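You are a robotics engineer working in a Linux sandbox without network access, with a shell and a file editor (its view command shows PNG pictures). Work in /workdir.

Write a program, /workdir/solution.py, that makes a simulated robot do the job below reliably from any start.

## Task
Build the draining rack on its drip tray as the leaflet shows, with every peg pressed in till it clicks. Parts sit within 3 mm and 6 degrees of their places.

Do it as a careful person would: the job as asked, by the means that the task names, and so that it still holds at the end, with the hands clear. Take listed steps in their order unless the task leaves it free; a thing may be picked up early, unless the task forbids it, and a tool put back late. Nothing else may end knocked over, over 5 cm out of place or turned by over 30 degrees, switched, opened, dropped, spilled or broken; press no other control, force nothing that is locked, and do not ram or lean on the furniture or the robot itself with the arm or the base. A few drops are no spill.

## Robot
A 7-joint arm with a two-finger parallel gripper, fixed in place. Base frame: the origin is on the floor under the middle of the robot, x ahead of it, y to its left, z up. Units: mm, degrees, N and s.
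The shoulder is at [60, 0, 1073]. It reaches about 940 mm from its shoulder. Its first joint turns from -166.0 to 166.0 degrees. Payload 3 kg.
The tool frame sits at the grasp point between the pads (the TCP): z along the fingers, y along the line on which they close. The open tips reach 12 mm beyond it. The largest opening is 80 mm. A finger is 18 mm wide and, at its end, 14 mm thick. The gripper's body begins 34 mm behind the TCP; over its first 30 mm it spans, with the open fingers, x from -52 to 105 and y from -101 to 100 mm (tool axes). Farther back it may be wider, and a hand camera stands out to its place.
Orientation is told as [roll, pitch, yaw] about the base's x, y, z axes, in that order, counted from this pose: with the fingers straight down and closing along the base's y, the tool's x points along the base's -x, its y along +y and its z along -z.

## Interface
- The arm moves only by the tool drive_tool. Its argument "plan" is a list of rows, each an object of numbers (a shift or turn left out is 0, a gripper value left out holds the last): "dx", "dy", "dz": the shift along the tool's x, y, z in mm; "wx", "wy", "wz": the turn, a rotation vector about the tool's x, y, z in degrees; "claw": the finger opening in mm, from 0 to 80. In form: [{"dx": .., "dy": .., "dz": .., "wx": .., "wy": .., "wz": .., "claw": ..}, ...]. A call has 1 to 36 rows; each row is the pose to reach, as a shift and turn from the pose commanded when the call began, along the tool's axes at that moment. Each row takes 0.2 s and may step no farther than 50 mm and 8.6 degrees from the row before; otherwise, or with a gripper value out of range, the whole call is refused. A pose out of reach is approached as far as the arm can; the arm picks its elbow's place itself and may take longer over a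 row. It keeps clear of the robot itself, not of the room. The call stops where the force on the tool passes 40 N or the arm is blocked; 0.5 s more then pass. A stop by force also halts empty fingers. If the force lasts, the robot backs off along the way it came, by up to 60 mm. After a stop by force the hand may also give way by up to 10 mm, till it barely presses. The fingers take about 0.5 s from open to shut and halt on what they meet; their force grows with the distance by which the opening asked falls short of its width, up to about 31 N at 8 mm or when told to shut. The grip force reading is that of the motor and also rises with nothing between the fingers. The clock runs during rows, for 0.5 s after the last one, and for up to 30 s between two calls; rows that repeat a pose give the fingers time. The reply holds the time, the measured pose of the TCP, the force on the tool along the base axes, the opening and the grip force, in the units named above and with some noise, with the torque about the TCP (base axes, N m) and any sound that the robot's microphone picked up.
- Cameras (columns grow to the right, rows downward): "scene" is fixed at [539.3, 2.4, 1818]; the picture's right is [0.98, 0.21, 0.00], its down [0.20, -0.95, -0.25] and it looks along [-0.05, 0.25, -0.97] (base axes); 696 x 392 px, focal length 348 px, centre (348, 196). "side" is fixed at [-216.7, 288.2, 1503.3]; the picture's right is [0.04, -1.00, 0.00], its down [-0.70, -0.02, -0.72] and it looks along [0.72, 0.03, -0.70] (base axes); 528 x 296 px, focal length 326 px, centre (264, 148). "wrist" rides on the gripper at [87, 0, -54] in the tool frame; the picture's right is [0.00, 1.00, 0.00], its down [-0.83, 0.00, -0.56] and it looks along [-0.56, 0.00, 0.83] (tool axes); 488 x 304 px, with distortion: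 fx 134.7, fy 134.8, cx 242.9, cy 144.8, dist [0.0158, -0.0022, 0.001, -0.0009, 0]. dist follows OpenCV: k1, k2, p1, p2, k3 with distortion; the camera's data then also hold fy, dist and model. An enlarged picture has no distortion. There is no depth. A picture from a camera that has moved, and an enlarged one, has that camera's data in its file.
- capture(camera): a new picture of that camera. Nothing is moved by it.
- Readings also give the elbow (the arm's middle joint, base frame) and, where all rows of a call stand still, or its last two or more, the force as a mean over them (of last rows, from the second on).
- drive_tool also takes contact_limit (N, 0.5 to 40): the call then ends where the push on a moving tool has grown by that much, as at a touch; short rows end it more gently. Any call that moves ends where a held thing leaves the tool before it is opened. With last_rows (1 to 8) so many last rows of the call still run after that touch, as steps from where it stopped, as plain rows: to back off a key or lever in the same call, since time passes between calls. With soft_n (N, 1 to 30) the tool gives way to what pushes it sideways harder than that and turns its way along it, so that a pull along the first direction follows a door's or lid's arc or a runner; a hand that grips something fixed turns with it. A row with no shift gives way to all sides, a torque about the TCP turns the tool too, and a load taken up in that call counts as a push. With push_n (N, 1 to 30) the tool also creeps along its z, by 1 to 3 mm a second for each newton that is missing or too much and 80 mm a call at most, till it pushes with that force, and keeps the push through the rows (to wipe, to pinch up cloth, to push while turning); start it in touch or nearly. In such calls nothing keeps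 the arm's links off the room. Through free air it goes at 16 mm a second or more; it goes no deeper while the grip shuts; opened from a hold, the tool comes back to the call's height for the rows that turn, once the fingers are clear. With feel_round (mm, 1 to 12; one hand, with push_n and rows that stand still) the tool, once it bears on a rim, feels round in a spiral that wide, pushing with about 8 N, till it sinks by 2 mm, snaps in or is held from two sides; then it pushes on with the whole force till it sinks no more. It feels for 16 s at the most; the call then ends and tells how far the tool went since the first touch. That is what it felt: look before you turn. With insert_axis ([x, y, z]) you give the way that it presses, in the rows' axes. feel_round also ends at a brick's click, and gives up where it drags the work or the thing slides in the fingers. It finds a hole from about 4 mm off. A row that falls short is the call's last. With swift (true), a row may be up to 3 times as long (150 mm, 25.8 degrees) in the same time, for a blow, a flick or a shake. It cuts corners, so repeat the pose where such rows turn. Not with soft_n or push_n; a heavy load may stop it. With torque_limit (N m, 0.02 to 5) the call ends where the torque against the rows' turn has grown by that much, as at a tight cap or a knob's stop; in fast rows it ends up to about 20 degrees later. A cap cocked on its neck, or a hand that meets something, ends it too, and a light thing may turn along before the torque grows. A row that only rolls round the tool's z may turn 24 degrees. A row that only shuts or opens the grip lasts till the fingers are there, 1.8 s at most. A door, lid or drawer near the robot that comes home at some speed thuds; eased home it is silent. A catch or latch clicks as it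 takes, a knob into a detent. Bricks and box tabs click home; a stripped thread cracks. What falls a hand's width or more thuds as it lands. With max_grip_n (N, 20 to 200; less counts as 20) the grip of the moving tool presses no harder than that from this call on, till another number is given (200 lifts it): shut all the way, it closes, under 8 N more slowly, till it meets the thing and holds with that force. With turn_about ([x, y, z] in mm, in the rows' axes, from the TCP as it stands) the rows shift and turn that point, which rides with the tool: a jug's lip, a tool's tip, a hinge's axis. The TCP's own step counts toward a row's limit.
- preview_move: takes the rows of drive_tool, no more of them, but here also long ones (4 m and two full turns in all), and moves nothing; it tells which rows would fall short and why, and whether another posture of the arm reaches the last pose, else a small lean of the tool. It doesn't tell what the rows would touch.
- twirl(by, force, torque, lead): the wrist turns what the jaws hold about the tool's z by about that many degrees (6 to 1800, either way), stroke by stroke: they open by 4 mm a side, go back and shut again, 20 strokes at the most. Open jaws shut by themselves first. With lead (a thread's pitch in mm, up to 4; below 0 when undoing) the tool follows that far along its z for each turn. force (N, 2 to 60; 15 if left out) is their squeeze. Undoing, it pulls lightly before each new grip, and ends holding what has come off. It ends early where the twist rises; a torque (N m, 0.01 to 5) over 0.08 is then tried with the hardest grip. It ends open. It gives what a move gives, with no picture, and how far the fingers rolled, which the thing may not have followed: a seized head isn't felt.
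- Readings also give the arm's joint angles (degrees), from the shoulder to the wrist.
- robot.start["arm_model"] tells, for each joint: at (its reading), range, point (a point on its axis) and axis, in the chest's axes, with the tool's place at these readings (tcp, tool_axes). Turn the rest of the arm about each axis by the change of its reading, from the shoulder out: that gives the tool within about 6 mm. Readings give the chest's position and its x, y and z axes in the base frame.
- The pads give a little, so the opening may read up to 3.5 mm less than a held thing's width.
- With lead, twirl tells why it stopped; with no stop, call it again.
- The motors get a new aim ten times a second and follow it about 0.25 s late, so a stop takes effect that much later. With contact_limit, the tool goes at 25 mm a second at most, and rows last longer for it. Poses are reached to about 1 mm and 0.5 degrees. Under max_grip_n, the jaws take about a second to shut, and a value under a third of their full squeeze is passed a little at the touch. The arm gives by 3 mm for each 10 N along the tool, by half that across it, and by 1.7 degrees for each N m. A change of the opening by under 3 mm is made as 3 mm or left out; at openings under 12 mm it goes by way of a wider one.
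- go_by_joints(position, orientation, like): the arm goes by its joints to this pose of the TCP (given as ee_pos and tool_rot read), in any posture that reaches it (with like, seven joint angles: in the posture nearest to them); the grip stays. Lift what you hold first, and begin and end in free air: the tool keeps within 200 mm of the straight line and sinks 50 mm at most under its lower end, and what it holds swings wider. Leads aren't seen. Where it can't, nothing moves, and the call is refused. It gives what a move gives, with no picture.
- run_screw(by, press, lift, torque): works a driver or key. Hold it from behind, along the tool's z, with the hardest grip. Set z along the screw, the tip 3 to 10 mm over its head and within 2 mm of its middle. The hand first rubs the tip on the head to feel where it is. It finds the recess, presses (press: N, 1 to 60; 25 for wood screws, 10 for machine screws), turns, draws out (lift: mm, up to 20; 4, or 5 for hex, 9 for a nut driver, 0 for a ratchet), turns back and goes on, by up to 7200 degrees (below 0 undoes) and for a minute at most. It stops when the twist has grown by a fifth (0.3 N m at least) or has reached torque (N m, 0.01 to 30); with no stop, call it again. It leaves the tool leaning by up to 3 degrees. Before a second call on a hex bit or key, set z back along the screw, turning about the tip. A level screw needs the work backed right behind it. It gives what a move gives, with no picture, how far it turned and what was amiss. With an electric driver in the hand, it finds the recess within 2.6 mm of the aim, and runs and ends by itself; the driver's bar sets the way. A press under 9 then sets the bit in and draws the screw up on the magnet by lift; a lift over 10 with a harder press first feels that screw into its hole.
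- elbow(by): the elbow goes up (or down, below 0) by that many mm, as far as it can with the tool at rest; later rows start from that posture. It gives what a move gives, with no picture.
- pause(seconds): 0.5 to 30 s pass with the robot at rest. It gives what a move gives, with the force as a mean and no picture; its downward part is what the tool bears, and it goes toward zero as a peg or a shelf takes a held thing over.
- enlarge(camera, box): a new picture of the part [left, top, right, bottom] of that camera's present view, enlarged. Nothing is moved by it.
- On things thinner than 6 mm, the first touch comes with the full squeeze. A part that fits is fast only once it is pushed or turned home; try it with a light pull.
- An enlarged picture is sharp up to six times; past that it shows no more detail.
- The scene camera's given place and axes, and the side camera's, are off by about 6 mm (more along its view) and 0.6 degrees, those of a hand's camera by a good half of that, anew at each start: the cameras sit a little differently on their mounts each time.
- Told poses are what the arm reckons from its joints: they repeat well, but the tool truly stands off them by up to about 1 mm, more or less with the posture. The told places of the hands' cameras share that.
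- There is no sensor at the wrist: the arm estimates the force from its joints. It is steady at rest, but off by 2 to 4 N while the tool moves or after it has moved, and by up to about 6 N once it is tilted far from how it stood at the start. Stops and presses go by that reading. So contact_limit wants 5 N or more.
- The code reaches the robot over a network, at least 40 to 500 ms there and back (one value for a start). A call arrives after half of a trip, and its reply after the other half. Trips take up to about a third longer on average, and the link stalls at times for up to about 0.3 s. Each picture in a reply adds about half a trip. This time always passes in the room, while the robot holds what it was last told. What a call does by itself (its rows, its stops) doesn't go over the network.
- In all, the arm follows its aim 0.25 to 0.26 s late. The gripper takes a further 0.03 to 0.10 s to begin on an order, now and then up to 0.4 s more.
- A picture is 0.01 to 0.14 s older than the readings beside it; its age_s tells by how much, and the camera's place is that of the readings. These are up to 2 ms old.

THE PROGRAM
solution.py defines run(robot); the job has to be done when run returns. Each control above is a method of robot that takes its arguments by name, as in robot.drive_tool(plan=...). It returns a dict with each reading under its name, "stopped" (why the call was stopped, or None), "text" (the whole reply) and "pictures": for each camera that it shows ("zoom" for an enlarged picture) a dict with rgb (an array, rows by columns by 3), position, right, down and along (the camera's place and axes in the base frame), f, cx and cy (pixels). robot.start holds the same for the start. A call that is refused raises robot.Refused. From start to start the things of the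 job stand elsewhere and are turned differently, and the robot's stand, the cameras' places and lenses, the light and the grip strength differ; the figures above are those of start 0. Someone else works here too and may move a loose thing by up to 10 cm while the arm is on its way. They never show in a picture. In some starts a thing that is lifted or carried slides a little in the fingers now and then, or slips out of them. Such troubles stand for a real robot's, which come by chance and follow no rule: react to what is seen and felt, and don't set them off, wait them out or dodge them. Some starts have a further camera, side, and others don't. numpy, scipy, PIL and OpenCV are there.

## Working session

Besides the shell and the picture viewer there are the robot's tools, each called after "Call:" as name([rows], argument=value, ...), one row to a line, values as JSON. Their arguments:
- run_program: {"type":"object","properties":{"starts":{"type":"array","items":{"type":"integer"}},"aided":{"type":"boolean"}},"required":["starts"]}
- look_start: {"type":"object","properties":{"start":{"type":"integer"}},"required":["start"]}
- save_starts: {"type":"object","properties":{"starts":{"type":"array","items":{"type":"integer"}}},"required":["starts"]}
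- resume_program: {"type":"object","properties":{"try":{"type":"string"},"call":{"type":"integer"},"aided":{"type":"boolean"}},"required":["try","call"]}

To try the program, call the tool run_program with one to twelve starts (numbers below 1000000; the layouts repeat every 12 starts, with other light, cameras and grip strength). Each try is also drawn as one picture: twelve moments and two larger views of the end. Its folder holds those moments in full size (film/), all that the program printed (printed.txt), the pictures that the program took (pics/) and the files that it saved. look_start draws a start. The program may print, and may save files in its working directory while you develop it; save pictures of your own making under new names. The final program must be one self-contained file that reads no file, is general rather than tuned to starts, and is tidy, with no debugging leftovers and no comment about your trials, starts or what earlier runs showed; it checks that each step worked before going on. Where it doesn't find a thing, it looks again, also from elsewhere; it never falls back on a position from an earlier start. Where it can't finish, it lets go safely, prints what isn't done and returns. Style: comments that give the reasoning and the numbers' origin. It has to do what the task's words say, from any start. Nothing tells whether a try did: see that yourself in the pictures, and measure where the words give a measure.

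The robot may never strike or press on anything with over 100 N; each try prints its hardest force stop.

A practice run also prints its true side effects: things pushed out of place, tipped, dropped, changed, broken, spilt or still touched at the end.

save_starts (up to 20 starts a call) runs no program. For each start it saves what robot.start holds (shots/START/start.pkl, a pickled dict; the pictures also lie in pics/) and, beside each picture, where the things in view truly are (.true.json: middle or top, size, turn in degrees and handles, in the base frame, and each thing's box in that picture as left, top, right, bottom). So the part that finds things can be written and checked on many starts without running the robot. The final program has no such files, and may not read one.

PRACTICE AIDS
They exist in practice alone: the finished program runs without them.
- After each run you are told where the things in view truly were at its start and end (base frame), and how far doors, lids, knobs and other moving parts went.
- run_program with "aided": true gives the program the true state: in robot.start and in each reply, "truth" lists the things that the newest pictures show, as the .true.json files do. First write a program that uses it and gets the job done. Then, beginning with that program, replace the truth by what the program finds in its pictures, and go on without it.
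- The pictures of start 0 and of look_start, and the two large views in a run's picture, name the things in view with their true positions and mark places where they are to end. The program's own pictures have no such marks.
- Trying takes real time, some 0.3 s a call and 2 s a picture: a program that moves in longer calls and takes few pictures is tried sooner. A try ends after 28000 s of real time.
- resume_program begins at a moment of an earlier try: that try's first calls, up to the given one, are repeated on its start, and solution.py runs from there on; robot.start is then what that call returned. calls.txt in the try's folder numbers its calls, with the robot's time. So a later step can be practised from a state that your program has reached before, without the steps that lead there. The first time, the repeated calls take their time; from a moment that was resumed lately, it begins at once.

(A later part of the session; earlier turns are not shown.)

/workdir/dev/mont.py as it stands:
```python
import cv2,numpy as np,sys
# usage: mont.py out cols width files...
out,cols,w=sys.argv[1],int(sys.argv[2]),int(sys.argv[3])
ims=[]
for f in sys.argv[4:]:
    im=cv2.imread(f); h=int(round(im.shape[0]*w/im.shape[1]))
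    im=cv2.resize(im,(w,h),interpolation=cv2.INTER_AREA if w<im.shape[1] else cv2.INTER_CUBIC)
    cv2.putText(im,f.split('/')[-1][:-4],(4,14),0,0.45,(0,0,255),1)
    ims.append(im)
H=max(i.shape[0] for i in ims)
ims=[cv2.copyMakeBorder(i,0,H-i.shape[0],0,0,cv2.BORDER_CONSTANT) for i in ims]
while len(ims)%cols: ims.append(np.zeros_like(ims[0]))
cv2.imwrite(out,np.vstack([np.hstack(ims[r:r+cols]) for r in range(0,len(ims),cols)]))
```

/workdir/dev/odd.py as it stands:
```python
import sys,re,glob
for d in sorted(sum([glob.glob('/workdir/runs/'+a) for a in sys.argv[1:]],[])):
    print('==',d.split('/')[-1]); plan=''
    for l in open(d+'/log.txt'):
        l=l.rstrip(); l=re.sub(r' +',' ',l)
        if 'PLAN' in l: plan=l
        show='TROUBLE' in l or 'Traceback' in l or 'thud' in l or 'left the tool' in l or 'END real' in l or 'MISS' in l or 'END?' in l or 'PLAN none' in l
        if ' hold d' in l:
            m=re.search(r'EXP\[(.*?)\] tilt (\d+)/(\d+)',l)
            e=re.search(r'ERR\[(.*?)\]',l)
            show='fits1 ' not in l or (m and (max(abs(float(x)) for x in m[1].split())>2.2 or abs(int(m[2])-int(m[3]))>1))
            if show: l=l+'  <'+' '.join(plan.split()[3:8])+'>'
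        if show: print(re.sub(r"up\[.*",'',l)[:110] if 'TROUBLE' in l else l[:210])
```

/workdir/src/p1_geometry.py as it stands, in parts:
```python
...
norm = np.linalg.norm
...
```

```bash
cd /workdir && cp solution.py dev/solution_016_dev.py && mkdir -p bak && cp -r src bak/src_016 && python3 dev/odd.py '016_start*'
```

```text
== 016_start1205
 69 116 [] z 798.1 F [-0.9, -1.9, -1.4] w 0.0 ['stopped in row 6: the held thing left the tool; the commanded pose is now the measured one']
 69 117 TROUBLE ('it slipped out of the fingers',) [ 49.6 -93.4 45.8] 
 92 142 [] z 803.4 F [-0.1, -1.6, 0.0] w 0.0 ['stopped in row 1: the held thing left the tool; the commanded pose is now the measured one']
 92 143 TROUBLE ('it slipped out of the fingers',) [ 37.5 -127. 51.1] 
114 171 [] z 874.4 F [-0.2, -0.1, -1.1] w 0.0 ['stopped in row 3: the held thing left the tool; the commanded pose is now the measured one']
114 172 TROUBLE ('it slipped out of the fingers',) [ 45.2 -147.9 122.1] 
155 235 hold d [-2.2 -0.1 2.8] [ 0. -0.9 -0.1] s0.77 d0.85 fits76 n 362 w 19.6 ERR[ 0.1 1.4 -1.6] tilt 1/0 EXP[-0.3 1.1 1.9] tilt 0/0 v015_hold  <bearer lean 60>30 grip [20.>
225 313 [] z 783.9 F [0.1, -1.4, -2.1] w 0.0 ['stopped in row 3: the held thing left the tool; the commanded pose is now the measured one']
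225 315 TROUBLE ('it slipped out of the fingers',) [-396.5 -38.7 31.6] 
394 513 hold d [-0.2 0.1 17.2] [ 0. 0. -0.] s0.88 d0.83 fits1 n 102 w 11.0 ERR[-0.7 1. -1.1] tilt 0/1 EXP[-0.6 0.8 16.1] tilt 0/1 v038_hold  <plate peg lean 0>0 grip>
498 642 hold d [-5.5 -0. 3.2] [-0. 0.1 -0. ] s0.93 d0.77 fits76 n 14 w 12.7 ERR[ 3.2 3.8 -3.8] tilt 96/95 EXP[-0.3 0.3 0.2] tilt 96/95 v047_hold  <divider lean 9>10 grip [-0.>
522 681 hold d [ 0.8 -0.3 0.7] [-0.6 0.1 -1.1] s0.88 d0.83 fits1 n 203 w 13.1 ERR[1.9 1. 1.4] tilt 0/0 EXP[1.7 1.3 2.5] tilt 0/0 v049_hold  <divider lean 56>40 grip [-0.>
604 772 END real 571 s, cpu 102 s
== 016_start2400
 62 110 TROUBLE ('it is no longer where it was',) [ 39.6 -139.5 44.2] 
520 676 END real 535 s, cpu 91 s
== 016_start2401
199 302 hold d [-0. 0.2 -0.6] [-0.1 0.1 -0. ] s0.80 d0.72 fits1 n 107 w 11.2 ERR[ 0.7 0.9 -2.3] tilt 0/0 EXP[ 0.9 0.8 -2.9] tilt 0/0 v023_hold  <plate peg lean 0>0 grip>
199 302 MISS foot-hole [ 0.1 -2.1 14.5] tilt 0.4 seat d [ 0.3 -0.3 0. ] ERR[ 0.7 -1.5 0.8] tilt 0/0 v024_miss
203 307 MISS foot-hole [ 0.2 0.6 14.5] tilt 0.4 seat d [0.9 0.2 0. ] ERR[ 1.1 -0.3 -0.1] tilt 0/0 v026_miss
230 344 hold d [ 5.8 -0.8 -3.6] [ 0. -4.9 -0. ] s0.73 d0.78 fits76 n 171 w 11.3 ERR[-0.6 -5.5 2. ] tilt 5/0 EXP[ 0.4 0.7 -0.6] tilt 0/0 v028_hold  <plate peg lean 10>10 grip>
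230 344 TROUBLE ('it has slid too far in the fingers',) [ 21.5 41.9 113.3] 
235 353 hold d [0.1 0.1 1.3] [-0.3 -2.2 0. ] s0.75 d0.83 fits76 n 178 w 11.3 ERR[-5.6 -0.5 1.1] tilt 2/5 EXP[-5.6 -0.6 2.4] tilt 0/5 v029_hold  <plate peg lean 10>10 grip>
255 378 END? 0.84 v032_end
259 383 END? 0.66 v033_end
393 576 hold d [ 2.4 -0.3 -0. ] [ 0.1 -1.3 -0. ] s0.80 d0.85 fits76 n 76 w 11.4 ERR[-0.2 -1.2 -0.8] tilt 1/0 EXP[ 0.1 1.2 -0.4] tilt 0/0 v043_hold  <plate peg lean 10>10 grip>
419 613 hold d [ 0. -0. 0.2] [ 0. 0. -0.] s0.29 d0.49 fits76 n 63 w 11.2 ERR[ 0.3 1.1 -0.6] tilt 0/0 EXP[ 0.3 1.2 -0.4] tilt 0/0 v045_hold  <plate peg lean 10>10 grip>
445 650 hold d [0.2 0. 0.6] [ 0. -0. -0.] s0.25 d0.44 fits76 n 72 w 11.3 ERR[ 0.3 0.3 -0.8] tilt 0/0 EXP[ 0.3 0.3 -0.2] tilt 0/0 v047_hold  <plate peg lean 20>20 grip>
557 799 END real 571 s, cpu 86 s
== 016_start2404
 93 158 [] z 808.9 F [-0.9, -0.1, -0.3] w 0.0 ['stopped in row 6: the held thing left the tool; the commanded pose is now the measured one']
 93 160 TROUBLE ('it slipped out of the fingers',) [-209.5 30.3 57.4] 
178 294 TROUBLE ('it is no longer where it was',) [-270. -16. 44.2] 
331 511 hold d [-0. -0.4 17.4] [ 0.1 -0.1 -0. ] s0.90 d0.85 fits1 n 100 w 10.9 ERR[ 0.7 0.5 -1.2] tilt 0/1 EXP[ 0.6 0.9 16.2] tilt 0/1 v033_hold  <plate peg lean 0>0 grip>
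356 546 hold d [ 0.6 -0. 3.2] [-0. 0.1 0. ] s0.87 d0.80 fits1 n 72 w 11.2 ERR[ 0.4 0.6 -0.3] tilt 0/1 EXP[0.4 0.7 2.9] tilt 0/1 v035_hold  <plate peg lean 10>10 grip>
552 834 END real 575 s, cpu 94 s
== 016_start2405
 69 136 hold d [ 0.7 -0.1 -1. ] [-0. -0.7 0. ] s0.96 d0.95 fits1 n 451 w 19.6 ERR[-0.3 -0.4 -1.4] tilt 0/0 EXP[ 0.1 0.1 -2.4] tilt 0/0 v008_hold  <bearer lean 0>0 grip [-0.>
132 225 PLAN none
132 225 PLAN none
132 225 PLAN none
132 225 PLAN none
132 225 PLAN none
132 225 TROUBLE ('there is no way to take it',) [-450.4 -41.8 169.5] 
137 242 PLAN none
137 242 PLAN none
137 242 PLAN none
137 242 PLAN none
137 242 PLAN none
137 242 TROUBLE ('there is no way to take it',) [-340.8 -33.8 167.4] 
142 259 PLAN none
142 259 PLAN none
142 259 PLAN none
142 259 PLAN none
142 259 PLAN none
142 259 TROUBLE ('there is no way to take it',) [-449.7 -40. 166.8] 
147 274 PLAN none
147 274 PLAN none
147 274 PLAN none
147 274 PLAN none
147 274 PLAN none
147 274 TROUBLE ('there is no way to take it',) [-340. -33. 167.8] 
243 426 MISS foot-hole [-0.2 0.4 14.5] tilt 0.2 seat d [ 0.2 -1.1 0. ] ERR[-0.1 -0.9 0.3] tilt 0/0 v030_miss
247 431 MISS foot-hole [-0.2 0.5 14.4] tilt 0.2 seat d [ 0.1 -1.1 0. ] ERR[-0.1 -0.8 -0.7] tilt 0/0 v032_miss
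251 436 MISS foot-hole [-0.3 0.1 14.5] tilt 0.4 seat d [ 0.1 -1.1 0. ] ERR[-0.3 -1.2 0.3] tilt 0/0 v034_miss
255 440 MISS foot-hole [-0.3 0.3 14.5] tilt 0.2 seat d [ 0.2 -1.2 0. ] ERR[ 0.1 -1.2 -0.7] tilt 0/1 v036_miss
259 445 MISS foot-hole [ 0.1 0.4 14.5] tilt 0.3 seat d [ 0.4 -0.5 0. ] ERR[-0.2 -1.4 -0.7] tilt 0/1 v038_miss
263 450 MISS foot-hole [-0.4 2.9 14.5] tilt 0.2 seat d [ 0.4 -1.2 0. ] ERR[ 0.2 -0.5 -1.7] tilt 0/1 v040_miss
442 715 hold d [-5.8 -0.1 2.3] [-0.1 0. -0.1] s0.90 d0.80 fits76 n 20 w 12.7 ERR[ 3.1 2.3 -4.9] tilt 95/95 EXP[-0.7 -1.5 -1.7] tilt 95/95 v055_hold  <divider lean 9>10 grip [-0.>
547 879 END real 635 s, cpu 132 s
== 016_start2406
145 230 [] z 785.5 F [-1.9, 1.6, -1.0] w 0.0 ['stopped in row 3: the held thing left the tool; the commanded pose is now the measured one']
145 231 TROUBLE ('it slipped out of the fingers',) [-342.3 -42.4 33.9] 
146 231 [] z 819.9 F [-0.9, 0.3, -0.5] w 0.0 ['stopped in row 1: the held thing left the tool; the commanded pose is now the measured one']
146 232 TROUBLE ('the arm did not get there',) [-342.2 -42.5 68.3] 
214 322 hold d [ 1.4 -0.9 -0.2] [-0.2 -2.3 -0. ] s0.94 d0.92 fits76 n 95 w 11.1 ERR[-1.7 -1. 0.1] tilt 2/0 EXP[-0.3 -0.1 -0.1] tilt 0/0 v023_hold  <plate peg lean 0>0 grip>
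241 357 hold d [-5.1 0.3 3.7] [-0.1 4.7 0. ] s0.93 d0.86 fits76 n 60 w 11.3 ERR[ 2. 5.5 -2.7] tilt 4/0 EXP[ 0.8 0. -0. ] tilt 0/0 v025_hold  <plate peg lean 10>10 grip>
244 362 hold d [-0.1 0. -0.2] [-0. -0.1 0. ] s0.93 d0.74 fits1 n 60 w 11.3 ERR[ 0.8 5.9 -2.4] tilt 0/5 EXP[ 0.8 5.8 -2.7] tilt 0/5 v026_hold  <plate peg lean 10>10 grip>
244 362 MISS foot-hole [-0.1 -2.5 14.5] tilt 0.1 seat d [-0.3 0.9 0. ] ERR[ 0.3 4.3 -0.9] tilt 0/5 v027_miss
408 582 hold d [-3.3 0.4 0.8] [-0.1 -1.3 0.1] s0.84 d0.85 fits76 n 224 w 54.0 ERR[0.3 0.1 1. ] tilt 1/1 EXP[-1. -3. -0.] tilt 0/1 v039_hold  <pot lean 30>30 grip [-0.>
496 704 END real 531 s, cpu 81 s
== 016_start2408
169 256 hold d [-0.8 0.1 -0.3] [-0.1 -0.6 0. ] s0.61 d0.69 fits76 n 55 w 11.3 ERR[ 1.6 0.8 -0.1] tilt 1/0 EXP[ 1.1 0.1 -0.6] tilt 0/0 v020_hold  <plate peg lean 10>10 grip>
199 297 MISS foot-hole [-0.1 -0.4 14.5] tilt 0.6 seat d [-0.7 0.3 0. ] ERR[-1.7 0.9 1.4] tilt 1/1 v024_miss
203 302 MISS foot-hole [-0.1 -0.4 14.4] tilt 0.2 seat d [-0.8 -0. 0. ] ERR[-1.7 0.1 1.4] tilt 0/0 v026_miss
207 307 MISS foot-hole [-0.8 -0.4 14.5] tilt 0.4 seat d [-0.8 0.4 0. ] ERR[-2.2 0.7 1.5] tilt 0/1 v028_miss
211 312 hold d [-0. 0.1 -0.4] [ 0. 0.1 -0. ] s0.82 d0.75 fits1 n 73 w 11.1 ERR[-2.2 0.2 2. ] tilt 0/1 EXP[-2.3 0.1 1.6] tilt 0/1 v029_hold  <plate peg lean 0>0 grip>
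211 312 MISS foot-hole [ 0.6 0.1 14.4] tilt 0.6 seat d [-0.2 0.3 0. ] ERR[-1.7 0.3 0.4] tilt 1/1 v030_miss
241 351 MISS foot-hole [-0.1 0.2 14.5] tilt 0.2 seat d [-0.2 0.4 0. ] ERR[-0.2 -0.4 0.5] tilt 0/0 v034_miss
245 356 MISS foot-hole [-0.7 -2. 14.5] tilt 0.1 seat d [-0.2 0.6 0. ] ERR[-0.8 -1.5 1.5] tilt 0/0 v036_miss
249 360 hold d [ 0.1 -0. 0.4] [ 0. -0. -0.] s0.75 d0.71 fits1 n 58 w 11.1 ERR[-0.8 -2.2 0.3] tilt 0/0 EXP[-0.8 -2.3 0.7] tilt 0/0 v037_hold  <plate peg lean 10>10 grip>
249 360 MISS foot-hole [ 0.9 2. 14.5] tilt 0.1 seat d [-0.1 0.6 0. ] ERR[-0.2 -0.3 -0.5] tilt 0/0 v038_miss
253 365 MISS foot-hole [-1.2 -3.7 14.5] tilt 0.4 seat d [0.3 1.4 0. ] ERR[-1.6 -2.2 2.5] tilt 0/0 v040_miss
257 370 hold d [-1. -0.1 0.4] [ 0. -0.8 -0. ] s0.85 d0.91 fits76 n 53 w 11.1 ERR[-1. -0.9 1.6] tilt 1/0 EXP[-1.3 -1.9 1.9] tilt 0/0 v041_hold  <plate peg lean 10>10 grip>
257 370 MISS foot-hole [ 3.3 4.2 14.5] tilt 0.6 seat d [-0.1 0.5 0. ] ERR[-0.1 1.4 -0.5] tilt 1/0 v042_miss
502 700 END real 550 s, cpu 81 s
== 016_start2409
116 191 [] z 788.3 F [1.3, -0.8, -1.4] w 0.0 ['stopped in row 1: the held thing left the tool; the commanded pose is now the measured one']
116 192 TROUBLE ('it slipped out of the fingers',) [-270.3 -13.8 36.5] 
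213 323 MISS foot-hole [ 0.2 0. 14.5] tilt 0.4 seat d [ 0.2 -0.2 0. ] ERR[ 0.2 -1. 0.3] tilt 0/0 v025_miss
217 328 MISS foot-hole [-0.7 0.2 14.5] tilt 0.3 seat d [1. 0.2 0. ] ERR[ 0.2 -0.4 1.3] tilt 0/1 v027_miss
221 332 MISS foot-hole [-3. 0.3 14.5] tilt 0.5 seat d [1.5 0. 0. ] ERR[-2.4 -0.4 1.3] tilt 0/1 v029_miss
225 337 hold d [-0.1 0.2 5.9] [0.1 0. 0. ] s0.83 d0.80 fits1 n 122 w 11.2 ERR[-2. -0.2 -4.3] tilt 0/2 EXP[-2.1 -0.5 1.7] tilt 0/2 v030_hold  <plate peg lean 0>0 grip>
225 337 MISS foot-hole [-2.1 0.2 14.3] tilt 0.8 seat d [1.1 0.5 0. ] ERR[-5.4 -0.1 -0.9] tilt 1/2 v031_miss
229 342 hold d [-0.1 0. -0. ] [-0. 0. 0.] s0.78 d0.72 fits1 n 197 w 11.2 ERR[-5.8 -0.6 -0.8] tilt 0/3 EXP[-6. -0.6 -0.8] tilt 0/3 v032_hold  <plate peg lean 0>0 grip>
229 342 MISS foot-hole [ 2.2 0.4 14.5] tilt 0.4 seat d [1.2 0.2 0. ] ERR[-3.3 -0.6 -0.7] tilt 0/3 v033_miss
233 347 hold d [-0.1 -0.1 -1.1] [-0.1 0. 0. ] s0.87 d0.85 fits1 n 102 w 11.2 ERR[-2.1 -0.8 0.6] tilt 0/3 EXP[-2.3 -0.7 -0.5] tilt 0/3 v034_hold  <plate peg lean 0>0 grip>
233 347 MISS foot-hole [-0.7 0. 14.5] tilt 0.6 seat d [1.3 0.3 0. ] ERR[-1. -0.9 1.3] tilt 1/3 v035_miss
237 352 hold d [-0.1 -0.3 0.7] [-0. -0.3 -0. ] s0.84 d0.81 fits1 n 86 w 11.2 ERR[-0.7 -0.5 -0.3] tilt 0/3 EXP[-0.8 -0.2 0.5] tilt 0/3 v036_hold  <plate peg lean 0>0 grip>
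237 352 MISS foot-hole [-0.2 0.1 14.4] tilt 1.3 seat d [1.6 0.2 0. ] ERR[-1.4 -0.6 0.2] tilt 1/3 v037_miss
241 356 hold d [-0.3 0.3 2.7] [-0.1 -0.1 -0. ] s0.91 d0.90 fits1 n 120 w 11.2 ERR[-1.2 -0.4 -1.8] tilt 0/4 EXP[-1.5 -0.7 0.9] tilt 0/4 v038_hold  <plate peg lean 0>0 grip>
241 356 MISS foot-hole [ 2.1 2.3 14.6] tilt 0.2 seat d [1.2 0.6 0. ] ERR[-0.5 -0.3 -0.7] tilt 0/4 v039_miss
243 359 TROUBLE ('its hole was not found',) [-18.3 45.5 93.9] 
249 372 hold d [-0.1 1.8 -0.4] [0.1 0.2 0. ] s0.94 d0.89 fits1 n 127 w 11.2 ERR[ 1.7 -1.7 -0.9] tilt 0/4 EXP[ 0.8 -0.2 -1.3] tilt 0/4 v040_hold  <plate peg lean 0>0 grip>
271 403 hold d [-2.7 -0.2 0.5] [ 0.1 0.8 -0. ] s0.94 d0.89 fits76 n 52 w 11.2 ERR[ 2. -0.1 -0.3] tilt 1/0 EXP[-0.7 0. 0.2] tilt 0/0 v042_hold  <plate peg lean 0>0 grip>
431 620 MISS foot-hole [-1.7 -0.1 14.5] tilt 0.2 seat d [0.6 0.4 0. ] ERR[-1.5 -0.9 1.3] tilt 0/0 v056_miss
435 624 MISS foot-hole [-0.5 -0.5 14.5] tilt 0.7 seat d [0.9 0.4 0. ] ERR[-1.8 -0.9 -0.7] tilt 1/1 v058_miss
439 629 MISS foot-hole [-0.7 -0.1 14.5] tilt 0.3 seat d [0.8 0.5 0. ] ERR[-2.1 -0.9 -0.7] tilt 0/1 v060_miss
443 634 MISS foot-hole [-0.3 1. 14.5] tilt 0.2 seat d [ 1.1 0.6 -0. ] ERR[-1.6 -0.8 -0.7] tilt 0/1 v062_miss
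447 639 hold d [-0.2 -0.1 1.5] [-0. -0. 0.] s0.79 d0.75 fits1 n 114 w 11.2 ERR[-1.5 -0.7 -2.1] tilt 0/2 EXP[-1.7 -0.6 -0.6] tilt 0/2 v063_hold  <plate peg lean 0>0 grip>
447 639 MISS foot-hole [ 0.6 0.2 14.5] tilt 0.4 seat d [1.1 0.6 0. ] ERR[-1.6 -0.7 -0.7] tilt 0/2 v064_miss
451 644 MISS foot-hole [ 2.1 1.1 14.5] tilt 0.3 seat d [1.1 0.5 0. ] ERR[-0.3 -0.9 -0.7] tilt 0/1 v066_miss
455 648 MISS foot-hole [ 2.7 -0.2 14.5] tilt 0.4 seat d [ 1. 0.5 -0. ] ERR[ 0. -0.2 -0.7] tilt 0/1 v068_miss
459 652 hold d [-0.1 -0.2 -0.2] [ 0.1 -0.1 -0. ] s0.93 d0.96 fits1 n 55 w 11.2 ERR[ 0.5 -0.2 -0.6] tilt 0/2 EXP[ 0.4 -0. -0.7] tilt 0/2 v069_hold  <plate peg lean 0>0 grip>
459 652 MISS foot-hole [ 0.9 0.5 14.5] tilt 0.2 seat d [ 1.4 0.5 -0. ] ERR[-0.1 -0.2 0.3] tilt 0/2 v070_miss
461 655 TROUBLE ('its hole was not found',) [ 61.9 -38.6 92.5] 
467 668 hold d [-0.3 1.6 3.2] [ 0.1 -0.1 0. ] s0.93 d0.92 fits1 n 159 w 11.2 ERR[ 1.4 -1.6 -2.8] tilt 0/2 EXP[ 0.9 -0. 0.4] tilt 0/2 v071_hold  <plate peg lean 0>0 grip>
604 857 END real 633 s, cpu 93 s
```

```bash
cd /workdir && awk '$1>=203 && $1<=245' runs/016_start2409/log.txt | cut -c1-190; python3 dev/mont.py dev/a.png 3 640 $(ls runs/016_start2409/v0{24,25,27,29,31,33}_*.jpg)
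```

```text
210   319   hold d [-0.1  0.   0. ] [-0.  -0.1 -0. ] s0.95 d0.90 fits1 n 63 w 11.2 ERR[ 0.8 -1.1 -0.4] tilt 0/0 EXP[ 0.7 -1.1 -0.4] tilt 0/0 v023_hold
212   320        ['contact_limit'] z 840.6 F [0.9, -0.4, -0.1] w 11.2 ['TOUCH']
213   323   hold d [-0.2 -0.3  0.1] [ 0.1 -0.2 -0. ] s0.91 d0.87 fits1 n 66 w 11.2 ERR[ 0.6 -1.  -0.6] tilt 0/0 EXP[ 0.4 -0.7 -0.5] tilt 0/0 v024_hold
213   323   MISS foot-hole [ 0.2  0.  14.5] tilt 0.4 seat d [ 0.2 -0.2  0. ] ERR[ 0.2 -1.   0.3] tilt 0/0 v025_miss
216   325        ['contact_limit'] z 840.2 F [-0.2, -1.4, 0.5] w 11.2 ['TOUCH']
217   328   hold d [-0.   0.1 -0. ] [-0. -0. -0.] s0.92 d0.74 fits1 n 51 w 11.2 ERR[ 0.4 -0.8  0.9] tilt 0/1 EXP[ 0.3 -0.8  0.9] tilt 0/1 v026_hold
217   328   MISS foot-hole [-0.7  0.2 14.5] tilt 0.3 seat d [1.  0.2 0. ] ERR[ 0.2 -0.4  1.3] tilt 0/1 v027_miss
220   330        ['contact_limit'] z 839.5 F [-0.4, -0.7, -0.9] w 11.2 ['TOUCH']
221   332   hold d [-0.  -0.2  3.4] [ 0.  -0.1 -0. ] s0.83 d0.74 fits1 n 105 w 11.2 ERR[-0.1 -0.4 -2.8] tilt 0/1 EXP[-0.2 -0.2  0.6] tilt 0/1 v028_hold
221   332   MISS foot-hole [-3.   0.3 14.5] tilt 0.5 seat d [1.5 0.  0. ] ERR[-2.4 -0.4  1.3] tilt 0/1 v029_miss
224   335        ['contact_limit'] z 841.9 F [-0.4, -0.7, 0.9] w 11.2 ['TOUCH']
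225   337   hold d [-0.1  0.2  5.9] [0.1 0.  0. ] s0.83 d0.80 fits1 n 122 w 11.2 ERR[-2.  -0.2 -4.3] tilt 0/2 EXP[-2.1 -0.5  1.7] tilt 0/2 v030_hold
225   337   MISS foot-hole [-2.1  0.2 14.3] tilt 0.8 seat d [1.1 0.5 0. ] ERR[-5.4 -0.1 -0.9] tilt 1/2 v031_miss
228   340        ['contact_limit'] z 842.0 F [-0.6, -0.6, 1.1] w 11.2 ['TOUCH']
229   342   hold d [-0.1  0.  -0. ] [-0.  0.  0.] s0.78 d0.72 fits1 n 197 w 11.2 ERR[-5.8 -0.6 -0.8] tilt 0/3 EXP[-6.  -0.6 -0.8] tilt 0/3 v032_hold
229   342   MISS foot-hole [ 2.2  0.4 14.5] tilt 0.4 seat d [1.2 0.2 0. ] ERR[-3.3 -0.6 -0.7] tilt 0/3 v033_miss
232   344        ['contact_limit'] z 840.2 F [-0.8, 0.1, 1.3] w 11.2 ['TOUCH']
233   347   hold d [-0.1 -0.1 -1.1] [-0.1  0.   0. ] s0.87 d0.85 fits1 n 102 w 11.2 ERR[-2.1 -0.8  0.6] tilt 0/3 EXP[-2.3 -0.7 -0.5] tilt 0/3 v034_hold
233   347   MISS foot-hole [-0.7  0.  14.5] tilt 0.6 seat d [1.3 0.3 0. ] ERR[-1.  -0.9  1.3] tilt 1/3 v035_miss
236   349        ['contact_limit'] z 840.4 F [-0.3, -1.1, 0.4] w 11.2 ['TOUCH']
237   352   hold d [-0.1 -0.3  0.7] [-0.  -0.3 -0. ] s0.84 d0.81 fits1 n 86 w 11.2 ERR[-0.7 -0.5 -0.3] tilt 0/3 EXP[-0.8 -0.2  0.5] tilt 0/3 v036_hold
237   352   MISS foot-hole [-0.2  0.1 14.4] tilt 1.3 seat d [1.6 0.2 0. ] ERR[-1.4 -0.6  0.2] tilt 1/3 v037_miss
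240   354        ['contact_limit'] z 842.1 F [-0.9, -1.1, 0.8] w 11.2 ['TOUCH']
241   356   hold d [-0.3  0.3  2.7] [-0.1 -0.1 -0. ] s0.91 d0.90 fits1 n 120 w 11.2 ERR[-1.2 -0.4 -1.8] tilt 0/4 EXP[-1.5 -0.7  0.9] tilt 0/4 v038_hold
241   356   MISS foot-hole [ 2.1  2.3 14.6] tilt 0.2 seat d [1.2 0.6 0. ] ERR[-0.5 -0.3 -0.7] tilt 0/4 v039_miss
243   359 TROUBLE ('its hole was not found',) [-18.3  45.5  93.9] up[0.02, 0.02, -1.0] [24.6, 39.0, 14.9, 97.8, -10.8, 45.1, 43.7] ['0.92']
```

View /workdir/dev/a.png

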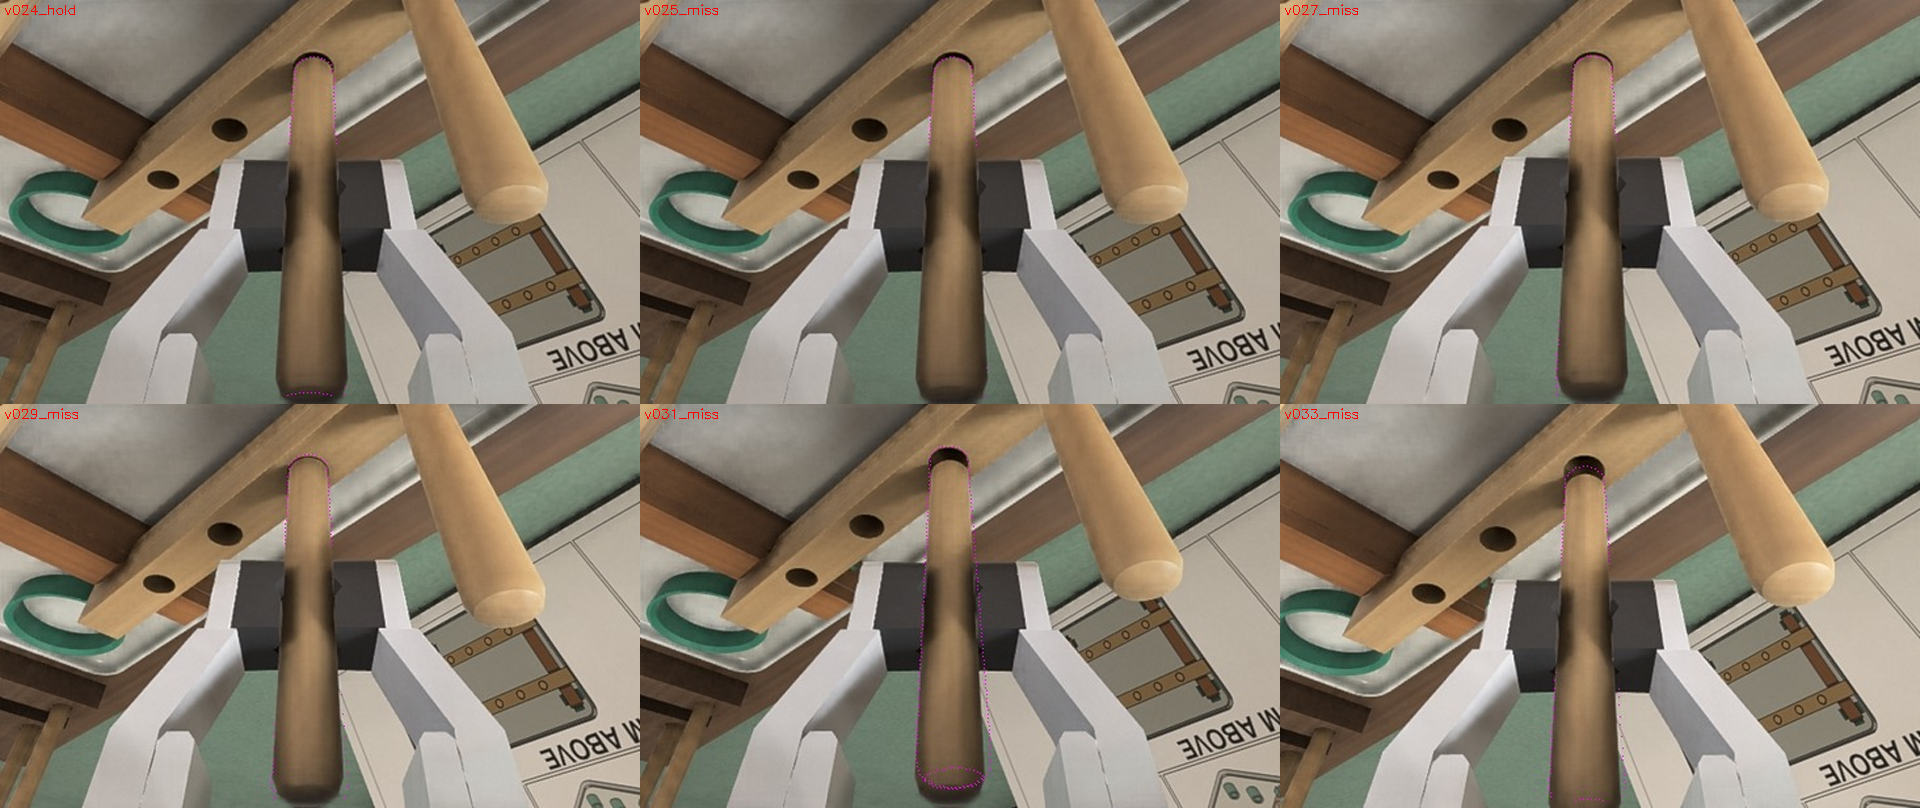

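```bash
cd /workdir && sed -n 205,214p runs/016_start2409/calls.txt | cut -c1-200; cat > solution.py <<'E'
import numpy as np
from scipy.spatial.transform import Rotation as R
np.set_printoptions(precision=1, suppress=True, linewidth=200)
def run(robot):
    f=open('log.txt','w')
    st=[robot.start]; cmd=np.zeros(3)
    p0=np.array(robot.start['ee_pos'])
    def go(t,n=1,**k):
        d=np.array(t,float)-cmd
        r=robot.drive_tool(plan=[dict(dx=d[0]*(i+1)/n,dy=d[1]*(i+1)/n,dz=d[2]*(i+1)/n) for i in range(n)],**k); cmd[:]=t; st[0]=r
        return r
    Rt=R.from_euler('xyz',robot.start['tool_rot'],degrees=True).as_matrix()@np.diag([-1,1,-1])
    print('start',p0,robot.start['tool_rot'],file=f)
    def loc(r): return (np.array(r['ee_pos'])-p0)@Rt, np.array(r['wrist_force'])@Rt, np.array(r['moment'])@Rt
    def peg(r):
        c=[t for t in r.get('truth') or [] if t['name']=='plate peg']
        if not c: return ''
        t=min(c,key=lambda t:np.linalg.norm(np.array(t['centre'])-r['ee_pos'])); return t['centre'],t['tilt']
    for ox,oy in [(0,0),(0,1),(0,-1),(0,2),(0,-2),(0,3),(0,-3),(0,0),(1,0),(-1,0),(2,0),(-2,0),(3,0),(-3,0),(0,0)]:
        go((ox,oy,0),2); r=go((ox,oy,3),2); F0=loc(r)[1]
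        print('== off',ox,oy,'F0',F0,file=f)
        for z in np.arange(5,13.1,1.5):
            r=go((ox,oy,z)); p,F,M=loc(r)
            print('   z',z,'p',p,'dF',F-F0,'M',(M*1000).round(),peg(r),file=f,flush=True)
            if -(F-F0)[2]>16 or p[2]>10: break
        go((ox,oy,0),3)
E
```

```text
205 310.8 s drive_tool
206 312.1 s drive_tool
207 313.5 s drive_tool
208 317.7 s drive_tool
209 318.8 s drive_tool
210 319.0 s enlarge
211 320.2 s drive_tool
212 322.6 s drive_tool
213 322.9 s enlarge
214 324.0 s drive_tool
```

Call:
resume_program(try="016_start2409", call=211, aided=true)

```text
start 2409: the program ran to its end; ended at 452 s after 129 calls; force stops 0; side effects: rack peg4 is still touched; picture: runs/017_start2409/film.png
truly, at the start (base frame, mm): short bearer middle [395.0, 313.0, 758.0], turned -42.0 degrees; short bearer middle [237.0, 558.0, 758.0], turned 51.0 degrees; peg rail middle [368.0, 552.0, 758.0], turned 45.0 degrees; peg rail middle [329.0, 590.0, 758.0], turned 45.0 degrees; cutlery pot middle [932.0, 62.0, 790.0], turned 120.0 degrees; cutlery divider middle [738.0, -1.0, 799.0], turned -154.0 degrees; plate peg middle [679.0, 85.0, 785.0], turned -45.0 degrees; plate peg middle [718.0, 124.0, 785.0], turned -45.0 degrees; plate peg middle [757.0, 163.0, 785.0], turned -45.0 degrees; plate peg middle [796.0, 202.0, 785.0], turned -45.0 degrees; plate peg middle [714.0, 49.0, 785.0], turned -45.0 degrees; plate peg middle [753.0, 88.0, 785.0], turned -45.0 degrees; plate peg middle [792.0, 127.0, 785.0], turned -45.0 degrees; plate peg middle [831.0, 166.0, 785.0], turned -45.0 degrees; tall glass peg middle [834.0, 240.0, 810.0], turned -45.0 degrees; tall glass peg middle [870.0, 205.0, 810.0], turned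 -45.0 degrees
truly, at the end (base frame, mm): short bearer middle [634.0, 307.0, 766.0], turned 45.0 degrees; short bearer middle [503.0, 436.0, 765.0], turned 45.0 degrees; peg rail middle [598.0, 401.0, 787.0], turned -45.0 degrees; peg rail middle [538.0, 342.0, 778.0], turned -45.0 degrees; cutlery pot middle [932.0, 62.0, 790.0], turned 120.0 degrees; cutlery divider middle [738.0, -1.0, 799.0], turned -155.0 degrees; plate peg middle [556.0, 443.0, 830.0], turned 7.0 degrees; plate peg middle [718.0, 124.0, 785.0], turned -45.0 degrees; plate peg middle [757.0, 163.0, 785.0], turned -45.0 degrees; plate peg middle [796.0, 202.0, 785.0], turned -45.0 degrees; plate peg middle [585.0, 415.0, 834.0], turned -135.0 degrees; plate peg middle [753.0, 88.0, 785.0], turned -45.0 degrees; plate peg middle [792.0, 127.0, 785.0], turned -45.0 degrees; plate peg middle [831.0, 166.0, 785.0], turned -45.0 degrees; tall glass peg middle [834.0, 240.0, 810.0], turned -45.0 degrees; tall glass peg middle [870.0, 205.0, 810.0], turned -45.0 degrees
```

```bash
cd /workdir && cat runs/017_start2409/log.txt | sed 's/  */ /g; s/\.0,/,/g' | cut -c1-130
```

```text
start [584.1 415.4 845.8] [0, -0.1, 0.3]
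== off 0 0 F0 [-0.6 -1. 0.4]
 z 5.0 p [-0.1 -0.4 4.7] dF [ 0.6 0.1 -0.3] M [ -10. 10. -210.] ([585, 415, 829.0], 0)
 z 6.5 p [-0.1 -0.3 4.8] dF [ 1.4 -0.5 -3.5] M [ 19. 30. -210.] ([585, 416, 829.0], 0)
 z 8.0 p [-0.3 -0.1 4.9] dF [ 1.6 -0.7 -5.4] M [ 59. 70. -200.] ([585, 416, 829.0], 0)
 z 9.5 p [-0.2 0.1 5. ] dF [ 2.1 -1.1 -7.3] M [ 49. 70. -210.] ([585, 416, 829.0], 0)
 z 11.0 p [0.3 0.2 9.1] dF [ 1.8 0.3 -4.7] M [-140. -21. -230.] ([585, 416, 825.0], 0)
 z 12.5 p [ 0.4 0. 11.3] dF [ 2. 2.6 -3.1] M [-120. -51. -60.] ([585, 416, 822.0], 0)
== off 0 1 F0 [-0.5 -1.7 0.9]
 z 5.0 p [0.2 0.3 4.5] dF [-0.7 -0.3 0.7] M [-311. 138. -109.] ([585, 416, 829.0], 0)
 z 6.5 p [0.4 0.4 6.1] dF [-0.3 0.2 0.8] M [-251. 79. -180.] ([585, 416, 828.0], 0)
 z 8.0 p [0.6 0.4 7.8] dF [-0.3 -0.2 0.4] M [-261. 99. -140.] ([585, 416, 826.0], 0)
 z 9.5 p [0.6 0.4 8.3] dF [ 0.2 -0.6 -2.1] M [-151. 109. -150.] ([585, 416, 825.0], 0)
 z 11.0 p [ 0.4 0.3 10.9] dF [ 0.4 0.5 -0.1] M [-60. -0. -70.] ([585, 416, 823.0], 0)
== off 0 -1 F0 [ 0. -0.9 1.2]
 z 5.0 p [-0.2 -0.9 5.2] dF [ 0.7 0.5 -0.7] M [ -30. -80. -120.] ([585, 415, 829.0], 0)
 z 6.5 p [-0.2 -1. 6.4] dF [ 0.5 0.8 -0.4] M [ -39. -170. -110.] ([585, 415, 827.0], 0)
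 z 8.0 p [-0.3 -1. 7.5] dF [ 0.2 0.2 -0.5] M [-210. -51. -200.] ([585, 415, 826.0], 0)
 z 9.5 p [-0.1 -0.8 8.3] dF [ 0.9 0. -1.9] M [-220. -1. -210.] ([585, 415, 826.0], 0)
 z 11.0 p [-0.2 -0.7 9. ] dF [ 1.6 -0.7 -4.8] M [-230. 19. -130.] ([585, 415, 825.0], 0)
 z 12.5 p [-0.2 -0.9 9.7] dF [ 1.2 0.8 -5.8] M [-241. 89. -100.] ([585, 415, 824.0], 0)
== off 0 2 F0 [ 0.1 -1.1 -0.4]
 z 5.0 p [0.3 1. 5.5] dF [-0.2 0.9 0.3] M [ -10. -20. -270.] ([585, 417, 828.0], 0)
 z 6.5 p [0. 1.1 6.4] dF [0.4 0.4 0.1] M [ -89. -260. -170.] ([585, 417, 827.0], 0)
 z 8.0 p [0.3 1.4 7.7] dF [ 0.8 -0.9 -0.5] M [ -69. -300. -220.] ([585, 417, 826.0], 0)
 z 9.5 p [0.4 1.2 8.1] dF [ 1.1 -1. -1.7] M [ -50. -160. -210.] ([585, 417, 826.0], 0)
 z 11.0 p [0.4 1.1 8.8] dF [ 1.8 -1.4 -3.8] M [ -50. -140. -210.] ([585, 417, 825.0], 0)
 z 12.5 p [0.1 1.2 9.6] dF [ 2. -1.3 -4.7] M [-199. -171. -150.] ([585, 417, 824.0], 0)
== off 0 -2 F0 [0.4 0. 0.6]
 z 5.0 p [ 0.5 -2.2 4.8] dF [ 0.8 1.8 -1.6] M [-110. -1. -130.] ([585, 414, 829.0], 1)
 z 6.5 p [ 0.3 -2.3 5.8] dF [ 0.6 0.5 -1.2] M [-170. -21. -60.] ([585, 414, 828.0], 1)
 z 8.0 p [ 0.5 -1.9 6.9] dF [ 1.4 1.1 -3.5] M [-240. -31. -120.] ([584, 414, 827.0], 1)
 z 9.5 p [ 0.6 -1.9 8.6] dF [ 0.8 2.3 -2.4] M [-160. 19. -90.] ([584, 414, 825.0], 1)
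 z 11.0 p [ 0.4 -1.5 9.8] dF [ 0.9 2.1 -2.6] M [-211. 49. -150.] ([585, 414, 824.0], 1)
 z 12.5 p [ 0.3 -2.2 12.2] dF [ 0.3 1.8 -1.1] M [-309. -122. -29.] ([585, 414, 822.0], 1)
== off 0 3 F0 [-0.9 -2.4 0.5]
 z 5.0 p [-0.5 2.7 5.1] dF [-0.9 -0.4 0.7] M [-120. -1. -230.] ([585, 419, 829.0], 0)
 z 6.5 p [-0.6 2.4 6.3] dF [0.6 0.2 0.1] M [-200. -41. -250.] ([586, 418, 828.0], 1)
 z 8.0 p [-0.7 2.2 6.8] dF [-0.9 -0.6 -2.2] M [ -89. -180. -160.] ([586, 418, 827.0], 0)
 z 9.5 p [-0.7 2.1 7.7] dF [-0.1 -0.8 -2.9] M [-190. -61. -110.] ([586, 418, 826.0], 0)
 z 11.0 p [-0.9 2.4 8.7] dF [ 1. -1.3 -5.6] M [ 40. -130. -150.] ([586, 418, 825.0], 1)
 z 12.5 p [-0.8 2.4 8.8] dF [-0. -1.5 -7.1] M [ 10. -130. -130.] ([586, 418, 825.0], 0)
== off 0 -3 F0 [ 1.4 1.3 -0.7]
 z 5.0 p [ 0.3 -2.6 3.4] dF [-0. 0.2 -1.3] M [-250. -111. -100.] ([585, 413, 830.0], 1)
 z 6.5 p [ 0. -2.7 5.8] dF [-1. 1.7 0.4] M [-230. 29. -140.] ([585, 414, 828.0], 1)
 z 8.0 p [ 0.4 -2.3 6.8] dF [-0.5 0.7 -2. ] M [-281. 109. -90.] ([585, 414, 827.0], 1)
 z 9.5 p [ 0.3 -2.3 7. ] dF [-0.7 0.4 -3. ] M [-281. 139. -110.] ([585, 414, 827.0], 1)
 z 11.0 p [ 0. -2.2 9.7] dF [-0.8 0.3 -1. ] M [-101. 159. -70.] ([585, 414, 824.0], 1)
 z 12.5 p [-0.1 -2.2 9.8] dF [-0.1 0.3 -3.5] M [-101. 209. -70.] ([585, 414, 824.0], 1)
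== off 0 0 F0 [-0.2 -0.6 1.7]
 z 5.0 p [-0.4 -0.8 4.5] dF [ 0.6 0.8 -0.9] M [ -0. 30. -40.] ([585, 415, 829.0], 1)
 z 6.5 p [0. 0.1 6.3] dF [ 1. 1.1 -1. ] M [ 30. -50. -280.] ([585, 416, 828.0], 1)
 z 8.0 p [-0.5 -0.4 7.9] dF [ 0.9 0.9 -1. ] M [ -70. -40. -280.] ([585, 416, 826.0], 1)
 z 9.5 p [-0.5 -0.4 8.3] dF [ 1.5 0.2 -2.9] M [ -60. -10. -280.] ([585, 416, 825.0], 1)
 z 11.0 p [-0.1 -0.5 11.5] dF [ 1.3 0.4 -0.8] M [-210. -41. -110.] ([585, 415, 822.0], 1)
== off 1 0 F0 [-0.4 -1. 1.3]
 z 5.0 p [ 1.1 -0.4 5.2] dF [ 0.5 -0.4 0.1] M [-271. 9. -330.] ([584, 415, 829.0], 1)
 z 6.5 p [ 1. -0.7 6.5] dF [0.5 0.4 0.3] M [-170. 19. -180.] ([584, 415, 827.0], 1)
 z 8.0 p [ 0.8 -0.4 8.1] dF [ 0.3 -0.2 -1. ] M [-221. 79. -130.] ([584, 415, 826.0], 1)
 z 9.5 p [ 0.6 -0.6 9.4] dF [-0. -0.1 -1.2] M [-261. 29. -200.] ([584, 415, 824.0], 1)
 z 11.0 p [ 0.8 -0.5 10.7] dF [ 1. 0. -1.1] M [-290. -92. -39.] ([584, 415, 823.0], 1)
== off -1 0 F0 [ 0.2 -0.4 0.3]
 z 5.0 p [-1.2 -0.3 5.1] dF [ 0. -0.4 0.8] M [-120. -41. -20.] ([586, 415, 829.0], 1)
 z 6.5 p [-1.2 -0.3 5.4] dF [ 0.7 -0.7 -1.2] M [-110. -41. -30.] ([586, 416, 828.0], 1)
 z 8.0 p [-1.1 -0.5 8.1] dF [ 0. -0.2 1.1] M [-131. -11. -340.] ([586, 415, 826.0], 1)
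 z 9.5 p [-1.2 -0.4 8.3] dF [ 0.9 -0.9 -2. ] M [ -20. -50. -280.] ([586, 415, 826.0], 1)
 z 11.0 p [-0.9 -0.7 11.1] dF [ 0.9 -0.1 0.2] M [-120. -21. -250.] ([586, 415, 823.0], 1)
== off 2 0 F0 [-0.2 -1.4 0.9]
 z 5.0 p [ 1.2 -0.7 4.5] dF [-0. 0.5 -1.2] M [ 71. -150. -30.] ([584, 415, 829.0], 1)
 z 6.5 p [ 2. -0.5 7.1] dF [ 0.2 -0.1 -0.2] M [ -39. -130. -80.] ([583, 415, 827.0], 1)
 z 8.0 p [ 1.8 -0.6 7.7] dF [ 0.2 0.3 -0.2] M [-30. -90. -40.] ([583, 415, 826.0], 1)
 z 9.5 p [ 1.3 -0.3 8.5] dF [-0.6 0.4 -1.3] M [-70. -40. -90.] ([583, 415, 825.0], 1)
 z 11.0 p [ 1.7 -0.5 11.2] dF [ 0.4 0. -0.2] M [-249. -121. 40.] ([583, 416, 823.0], 1)
== off -2 0 F0 [ 0.5 -1.3 0.8]
 z 5.0 p [-1.8 -0.4 4.3] dF [ 0.4 -0.6 -1.6] M [-169. -131. -80.] ([587, 415, 830.0], 1)
 z 6.5 p [-1.8 -0.3 4.7] dF [ 0.9 -0.9 -3.9] M [-169. -161. -10.] ([587, 416, 829.0], 1)
 z 8.0 p [-1.9 -0. 4.8] dF [ 1.4 -1.1 -6.2] M [-129. -111. -10.] ([587, 416, 829.0], 1)
 z 9.5 p [-2. 0.4 5.2] dF [ 1.7 -1.3 -7.7] M [-129. -121. 10.] ([587, 416, 829.0], 1)
 z 11.0 p [-2. -0. 6.8] dF [ 0.3 -0.2 -2.7] M [-179. -161. -10.] ([587, 416, 827.0], 1)
 z 12.5 p [-1.7 0.1 11.7] dF [ 2.5 -0.5 -1.6] M [-70. -30. -80.] ([587, 416, 822.0], 1)
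== off 3 0 F0 [-2.7 -2.4 -0.8]
 z 5.0 p [ 2.4 -0.7 2.9] dF [-1. -0.7 -2.1] M [ 20. -100. -120.] ([583, 415, 831.0], 1)
 z 6.5 p [ 2.5 -0.2 5.9] dF [1.3 1. 1. ] M [ -70. -110. -120.] ([582, 415, 828.0], 1)
 z 8.0 p [ 2.5 -0.3 6.1] dF [ 0.9 1.3 -2.4] M [-200. -101. -80.] ([582, 415, 828.0], 1)
 z 9.5 p [ 2.1 -0.1 6.3] dF [ 2.1 1. -4.5] M [ -90. -70. -180.] ([583, 416, 827.0], 1)
 z 11.0 p [ 2.2 -0.2 6.8] dF [ 1.3 1.3 -4.6] M [-109. -171. -130.] ([583, 416, 827.0], 1)
 z 12.5 p [ 1.7 -0.2 8.3] dF [ 1.7 0.5 -4.7] M [ -59. -210. -70.] ([583, 415, 826.0], 1)
== off -3 0 F0 [-0.8 -0.7 -0.5]
 z 5.0 p [-2.3 -0.1 3.2] dF [ 1.4 -0.5 -2.6] M [-10. 60. -80.] ([587, 416, 831.0], 1)
 z 6.5 p [-2.7 -0.1 7. ] dF [0.9 1.2 1.2] M [ 0. -110. -150.] ([588, 415, 827.0], 2)
 z 8.0 p [-2.8 -0.1 8. ] dF [0.8 0.9 1.1] M [ -90. -80. -120.] ([587, 416, 826.0], 2)
 z 9.5 p [-2.6 -0.2 9. ] dF [ 0.7 0.2 -0.3] M [-291. 38. -169.] ([587, 416, 825.0], 2)
 z 11.0 p [-2.6 -0.2 9.4] dF [ 1.4 -0.9 -3.5] M [-231. 69. -180.] ([587, 416, 825.0], 2)
 z 12.5 p [-2.4 -0.1 9.8] dF [ 1.9 -1.1 -4.5] M [-191. 39. -200.] ([587, 416, 824.0], 2)
== off 0 0 F0 [-0.5 -1.4 0.6]
 z 5.0 p [ 0.1 -0.6 4.4] dF [ 0.8 0.6 -0. ] M [ -59. -190. -100.] ([584, 415, 829.0], 2)
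 z 6.5 p [ 0.1 -0.9 6.5] dF [ 0.7 0.9 -0.2] M [-80. -90. -10.] ([585, 415, 827.0], 2)
 z 8.0 p [ 0.1 -0.8 7.9] dF [ 1.3 1.5 -0.4] M [ -9. -240. -130.] ([585, 415, 826.0], 2)
 z 9.5 p [-0.4 -0.4 8.9] dF [ 0.7 1.9 -1.7] M [ -89. -290. -310.] ([585, 416, 825.0], 2)
 z 11.0 p [-0.1 -0.4 11.8] dF [ 1.2 1.1 -0.4] M [-70. -60. -60.] ([585, 415, 822.0], 2)
```

```bash
cd /workdir && awk '$1>=125 && $1<=160' runs/016_start2405/log.txt | grep -v 'PLAN none' | cut -c1-170; python3 dev/mont.py dev/a.png 3 640 runs/016_start2401/v0{28,43,45,47}_*.jpg runs/016_start2406/v0{23,25}_*.jpg
```

```text
127   219   see rail True [-0.3 43.1 25. ] up[0.0, 0.0, 1.0] s0.95 d0.95 n1845 c0.80 ERR[ 1.2 -0.5 -1.2] tilt 0/0 v015_rail
131   225   see rail True [-394.9  -36.8   -9. ] up[0.0, -0.0, -1.0] s0.83 d0.73 n1391 c0.59 ERR[ 1.8  0.2 -1.1] tilt 180/0 v016_rail
132   225 TROUBLE ('there is no way to take it',) [-450.4  -41.8  169.5] up[-0.0, 0.0, -1.0] [49.4, 38.4, 45.5, 99.5, -32.3, 56.0, 23.2] ['0.41']
136   242   see rail True [-394.9  -36.8   -9. ] up[0.0, -0.0, -1.0] s0.81 d0.72 n1394 c0.59 ERR[ 1.8  0.2 -1.1] tilt 180/0 v017_rail
137   242 TROUBLE ('there is no way to take it',) [-340.8  -33.8  167.4] up[-0.0, 0.0, -1.0] [33.0, 29.1, 49.8, 115.3, -29.4, 48.7, 15.0] ['0.66']
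141   259   see rail True [-394.7  -36.6   -9. ] up[-0.0, 0.0, -1.0] s0.85 d0.75 n1386 c0.58 ERR[ 2.   0.2 -1.1] tilt 180/0 v018_rail
142   259 TROUBLE ('there is no way to take it',) [-449.7  -40.   166.8] up[0.0, -0.0, -1.0] [49.4, 39.0, 45.5, 99.2, -32.8, 56.2, 23.4] ['0.43']
146   274   see rail True [-394.8  -36.9   -9. ] up[-0.0, 0.0, -1.0] s0.81 d0.73 n1393 c0.58 ERR[ 1.8  0.1 -1.1] tilt 180/0 v019_rail
147   274 TROUBLE ('there is no way to take it',) [-340.   -33.   167.8] up[-0.0, 0.0, -1.0] [33.8, 28.6, 48.8, 115.3, -28.6, 48.5, 14.3] ['0.67']
151   289   see rail True [-394.8  -37.1   -9. ] up[0.0, 0.0, 1.0] s0.82 d0.89 n1556 c0.68 ERR[ 1.7 -0.  -1.1] tilt 0/0 v020_rail
152   289 PLAN rail lean 0>0 grip [ 0. -0. 16.] open 44 FINAL [  0.  -42.5  25. ] up[0.0, 0.0, 1.0]
```

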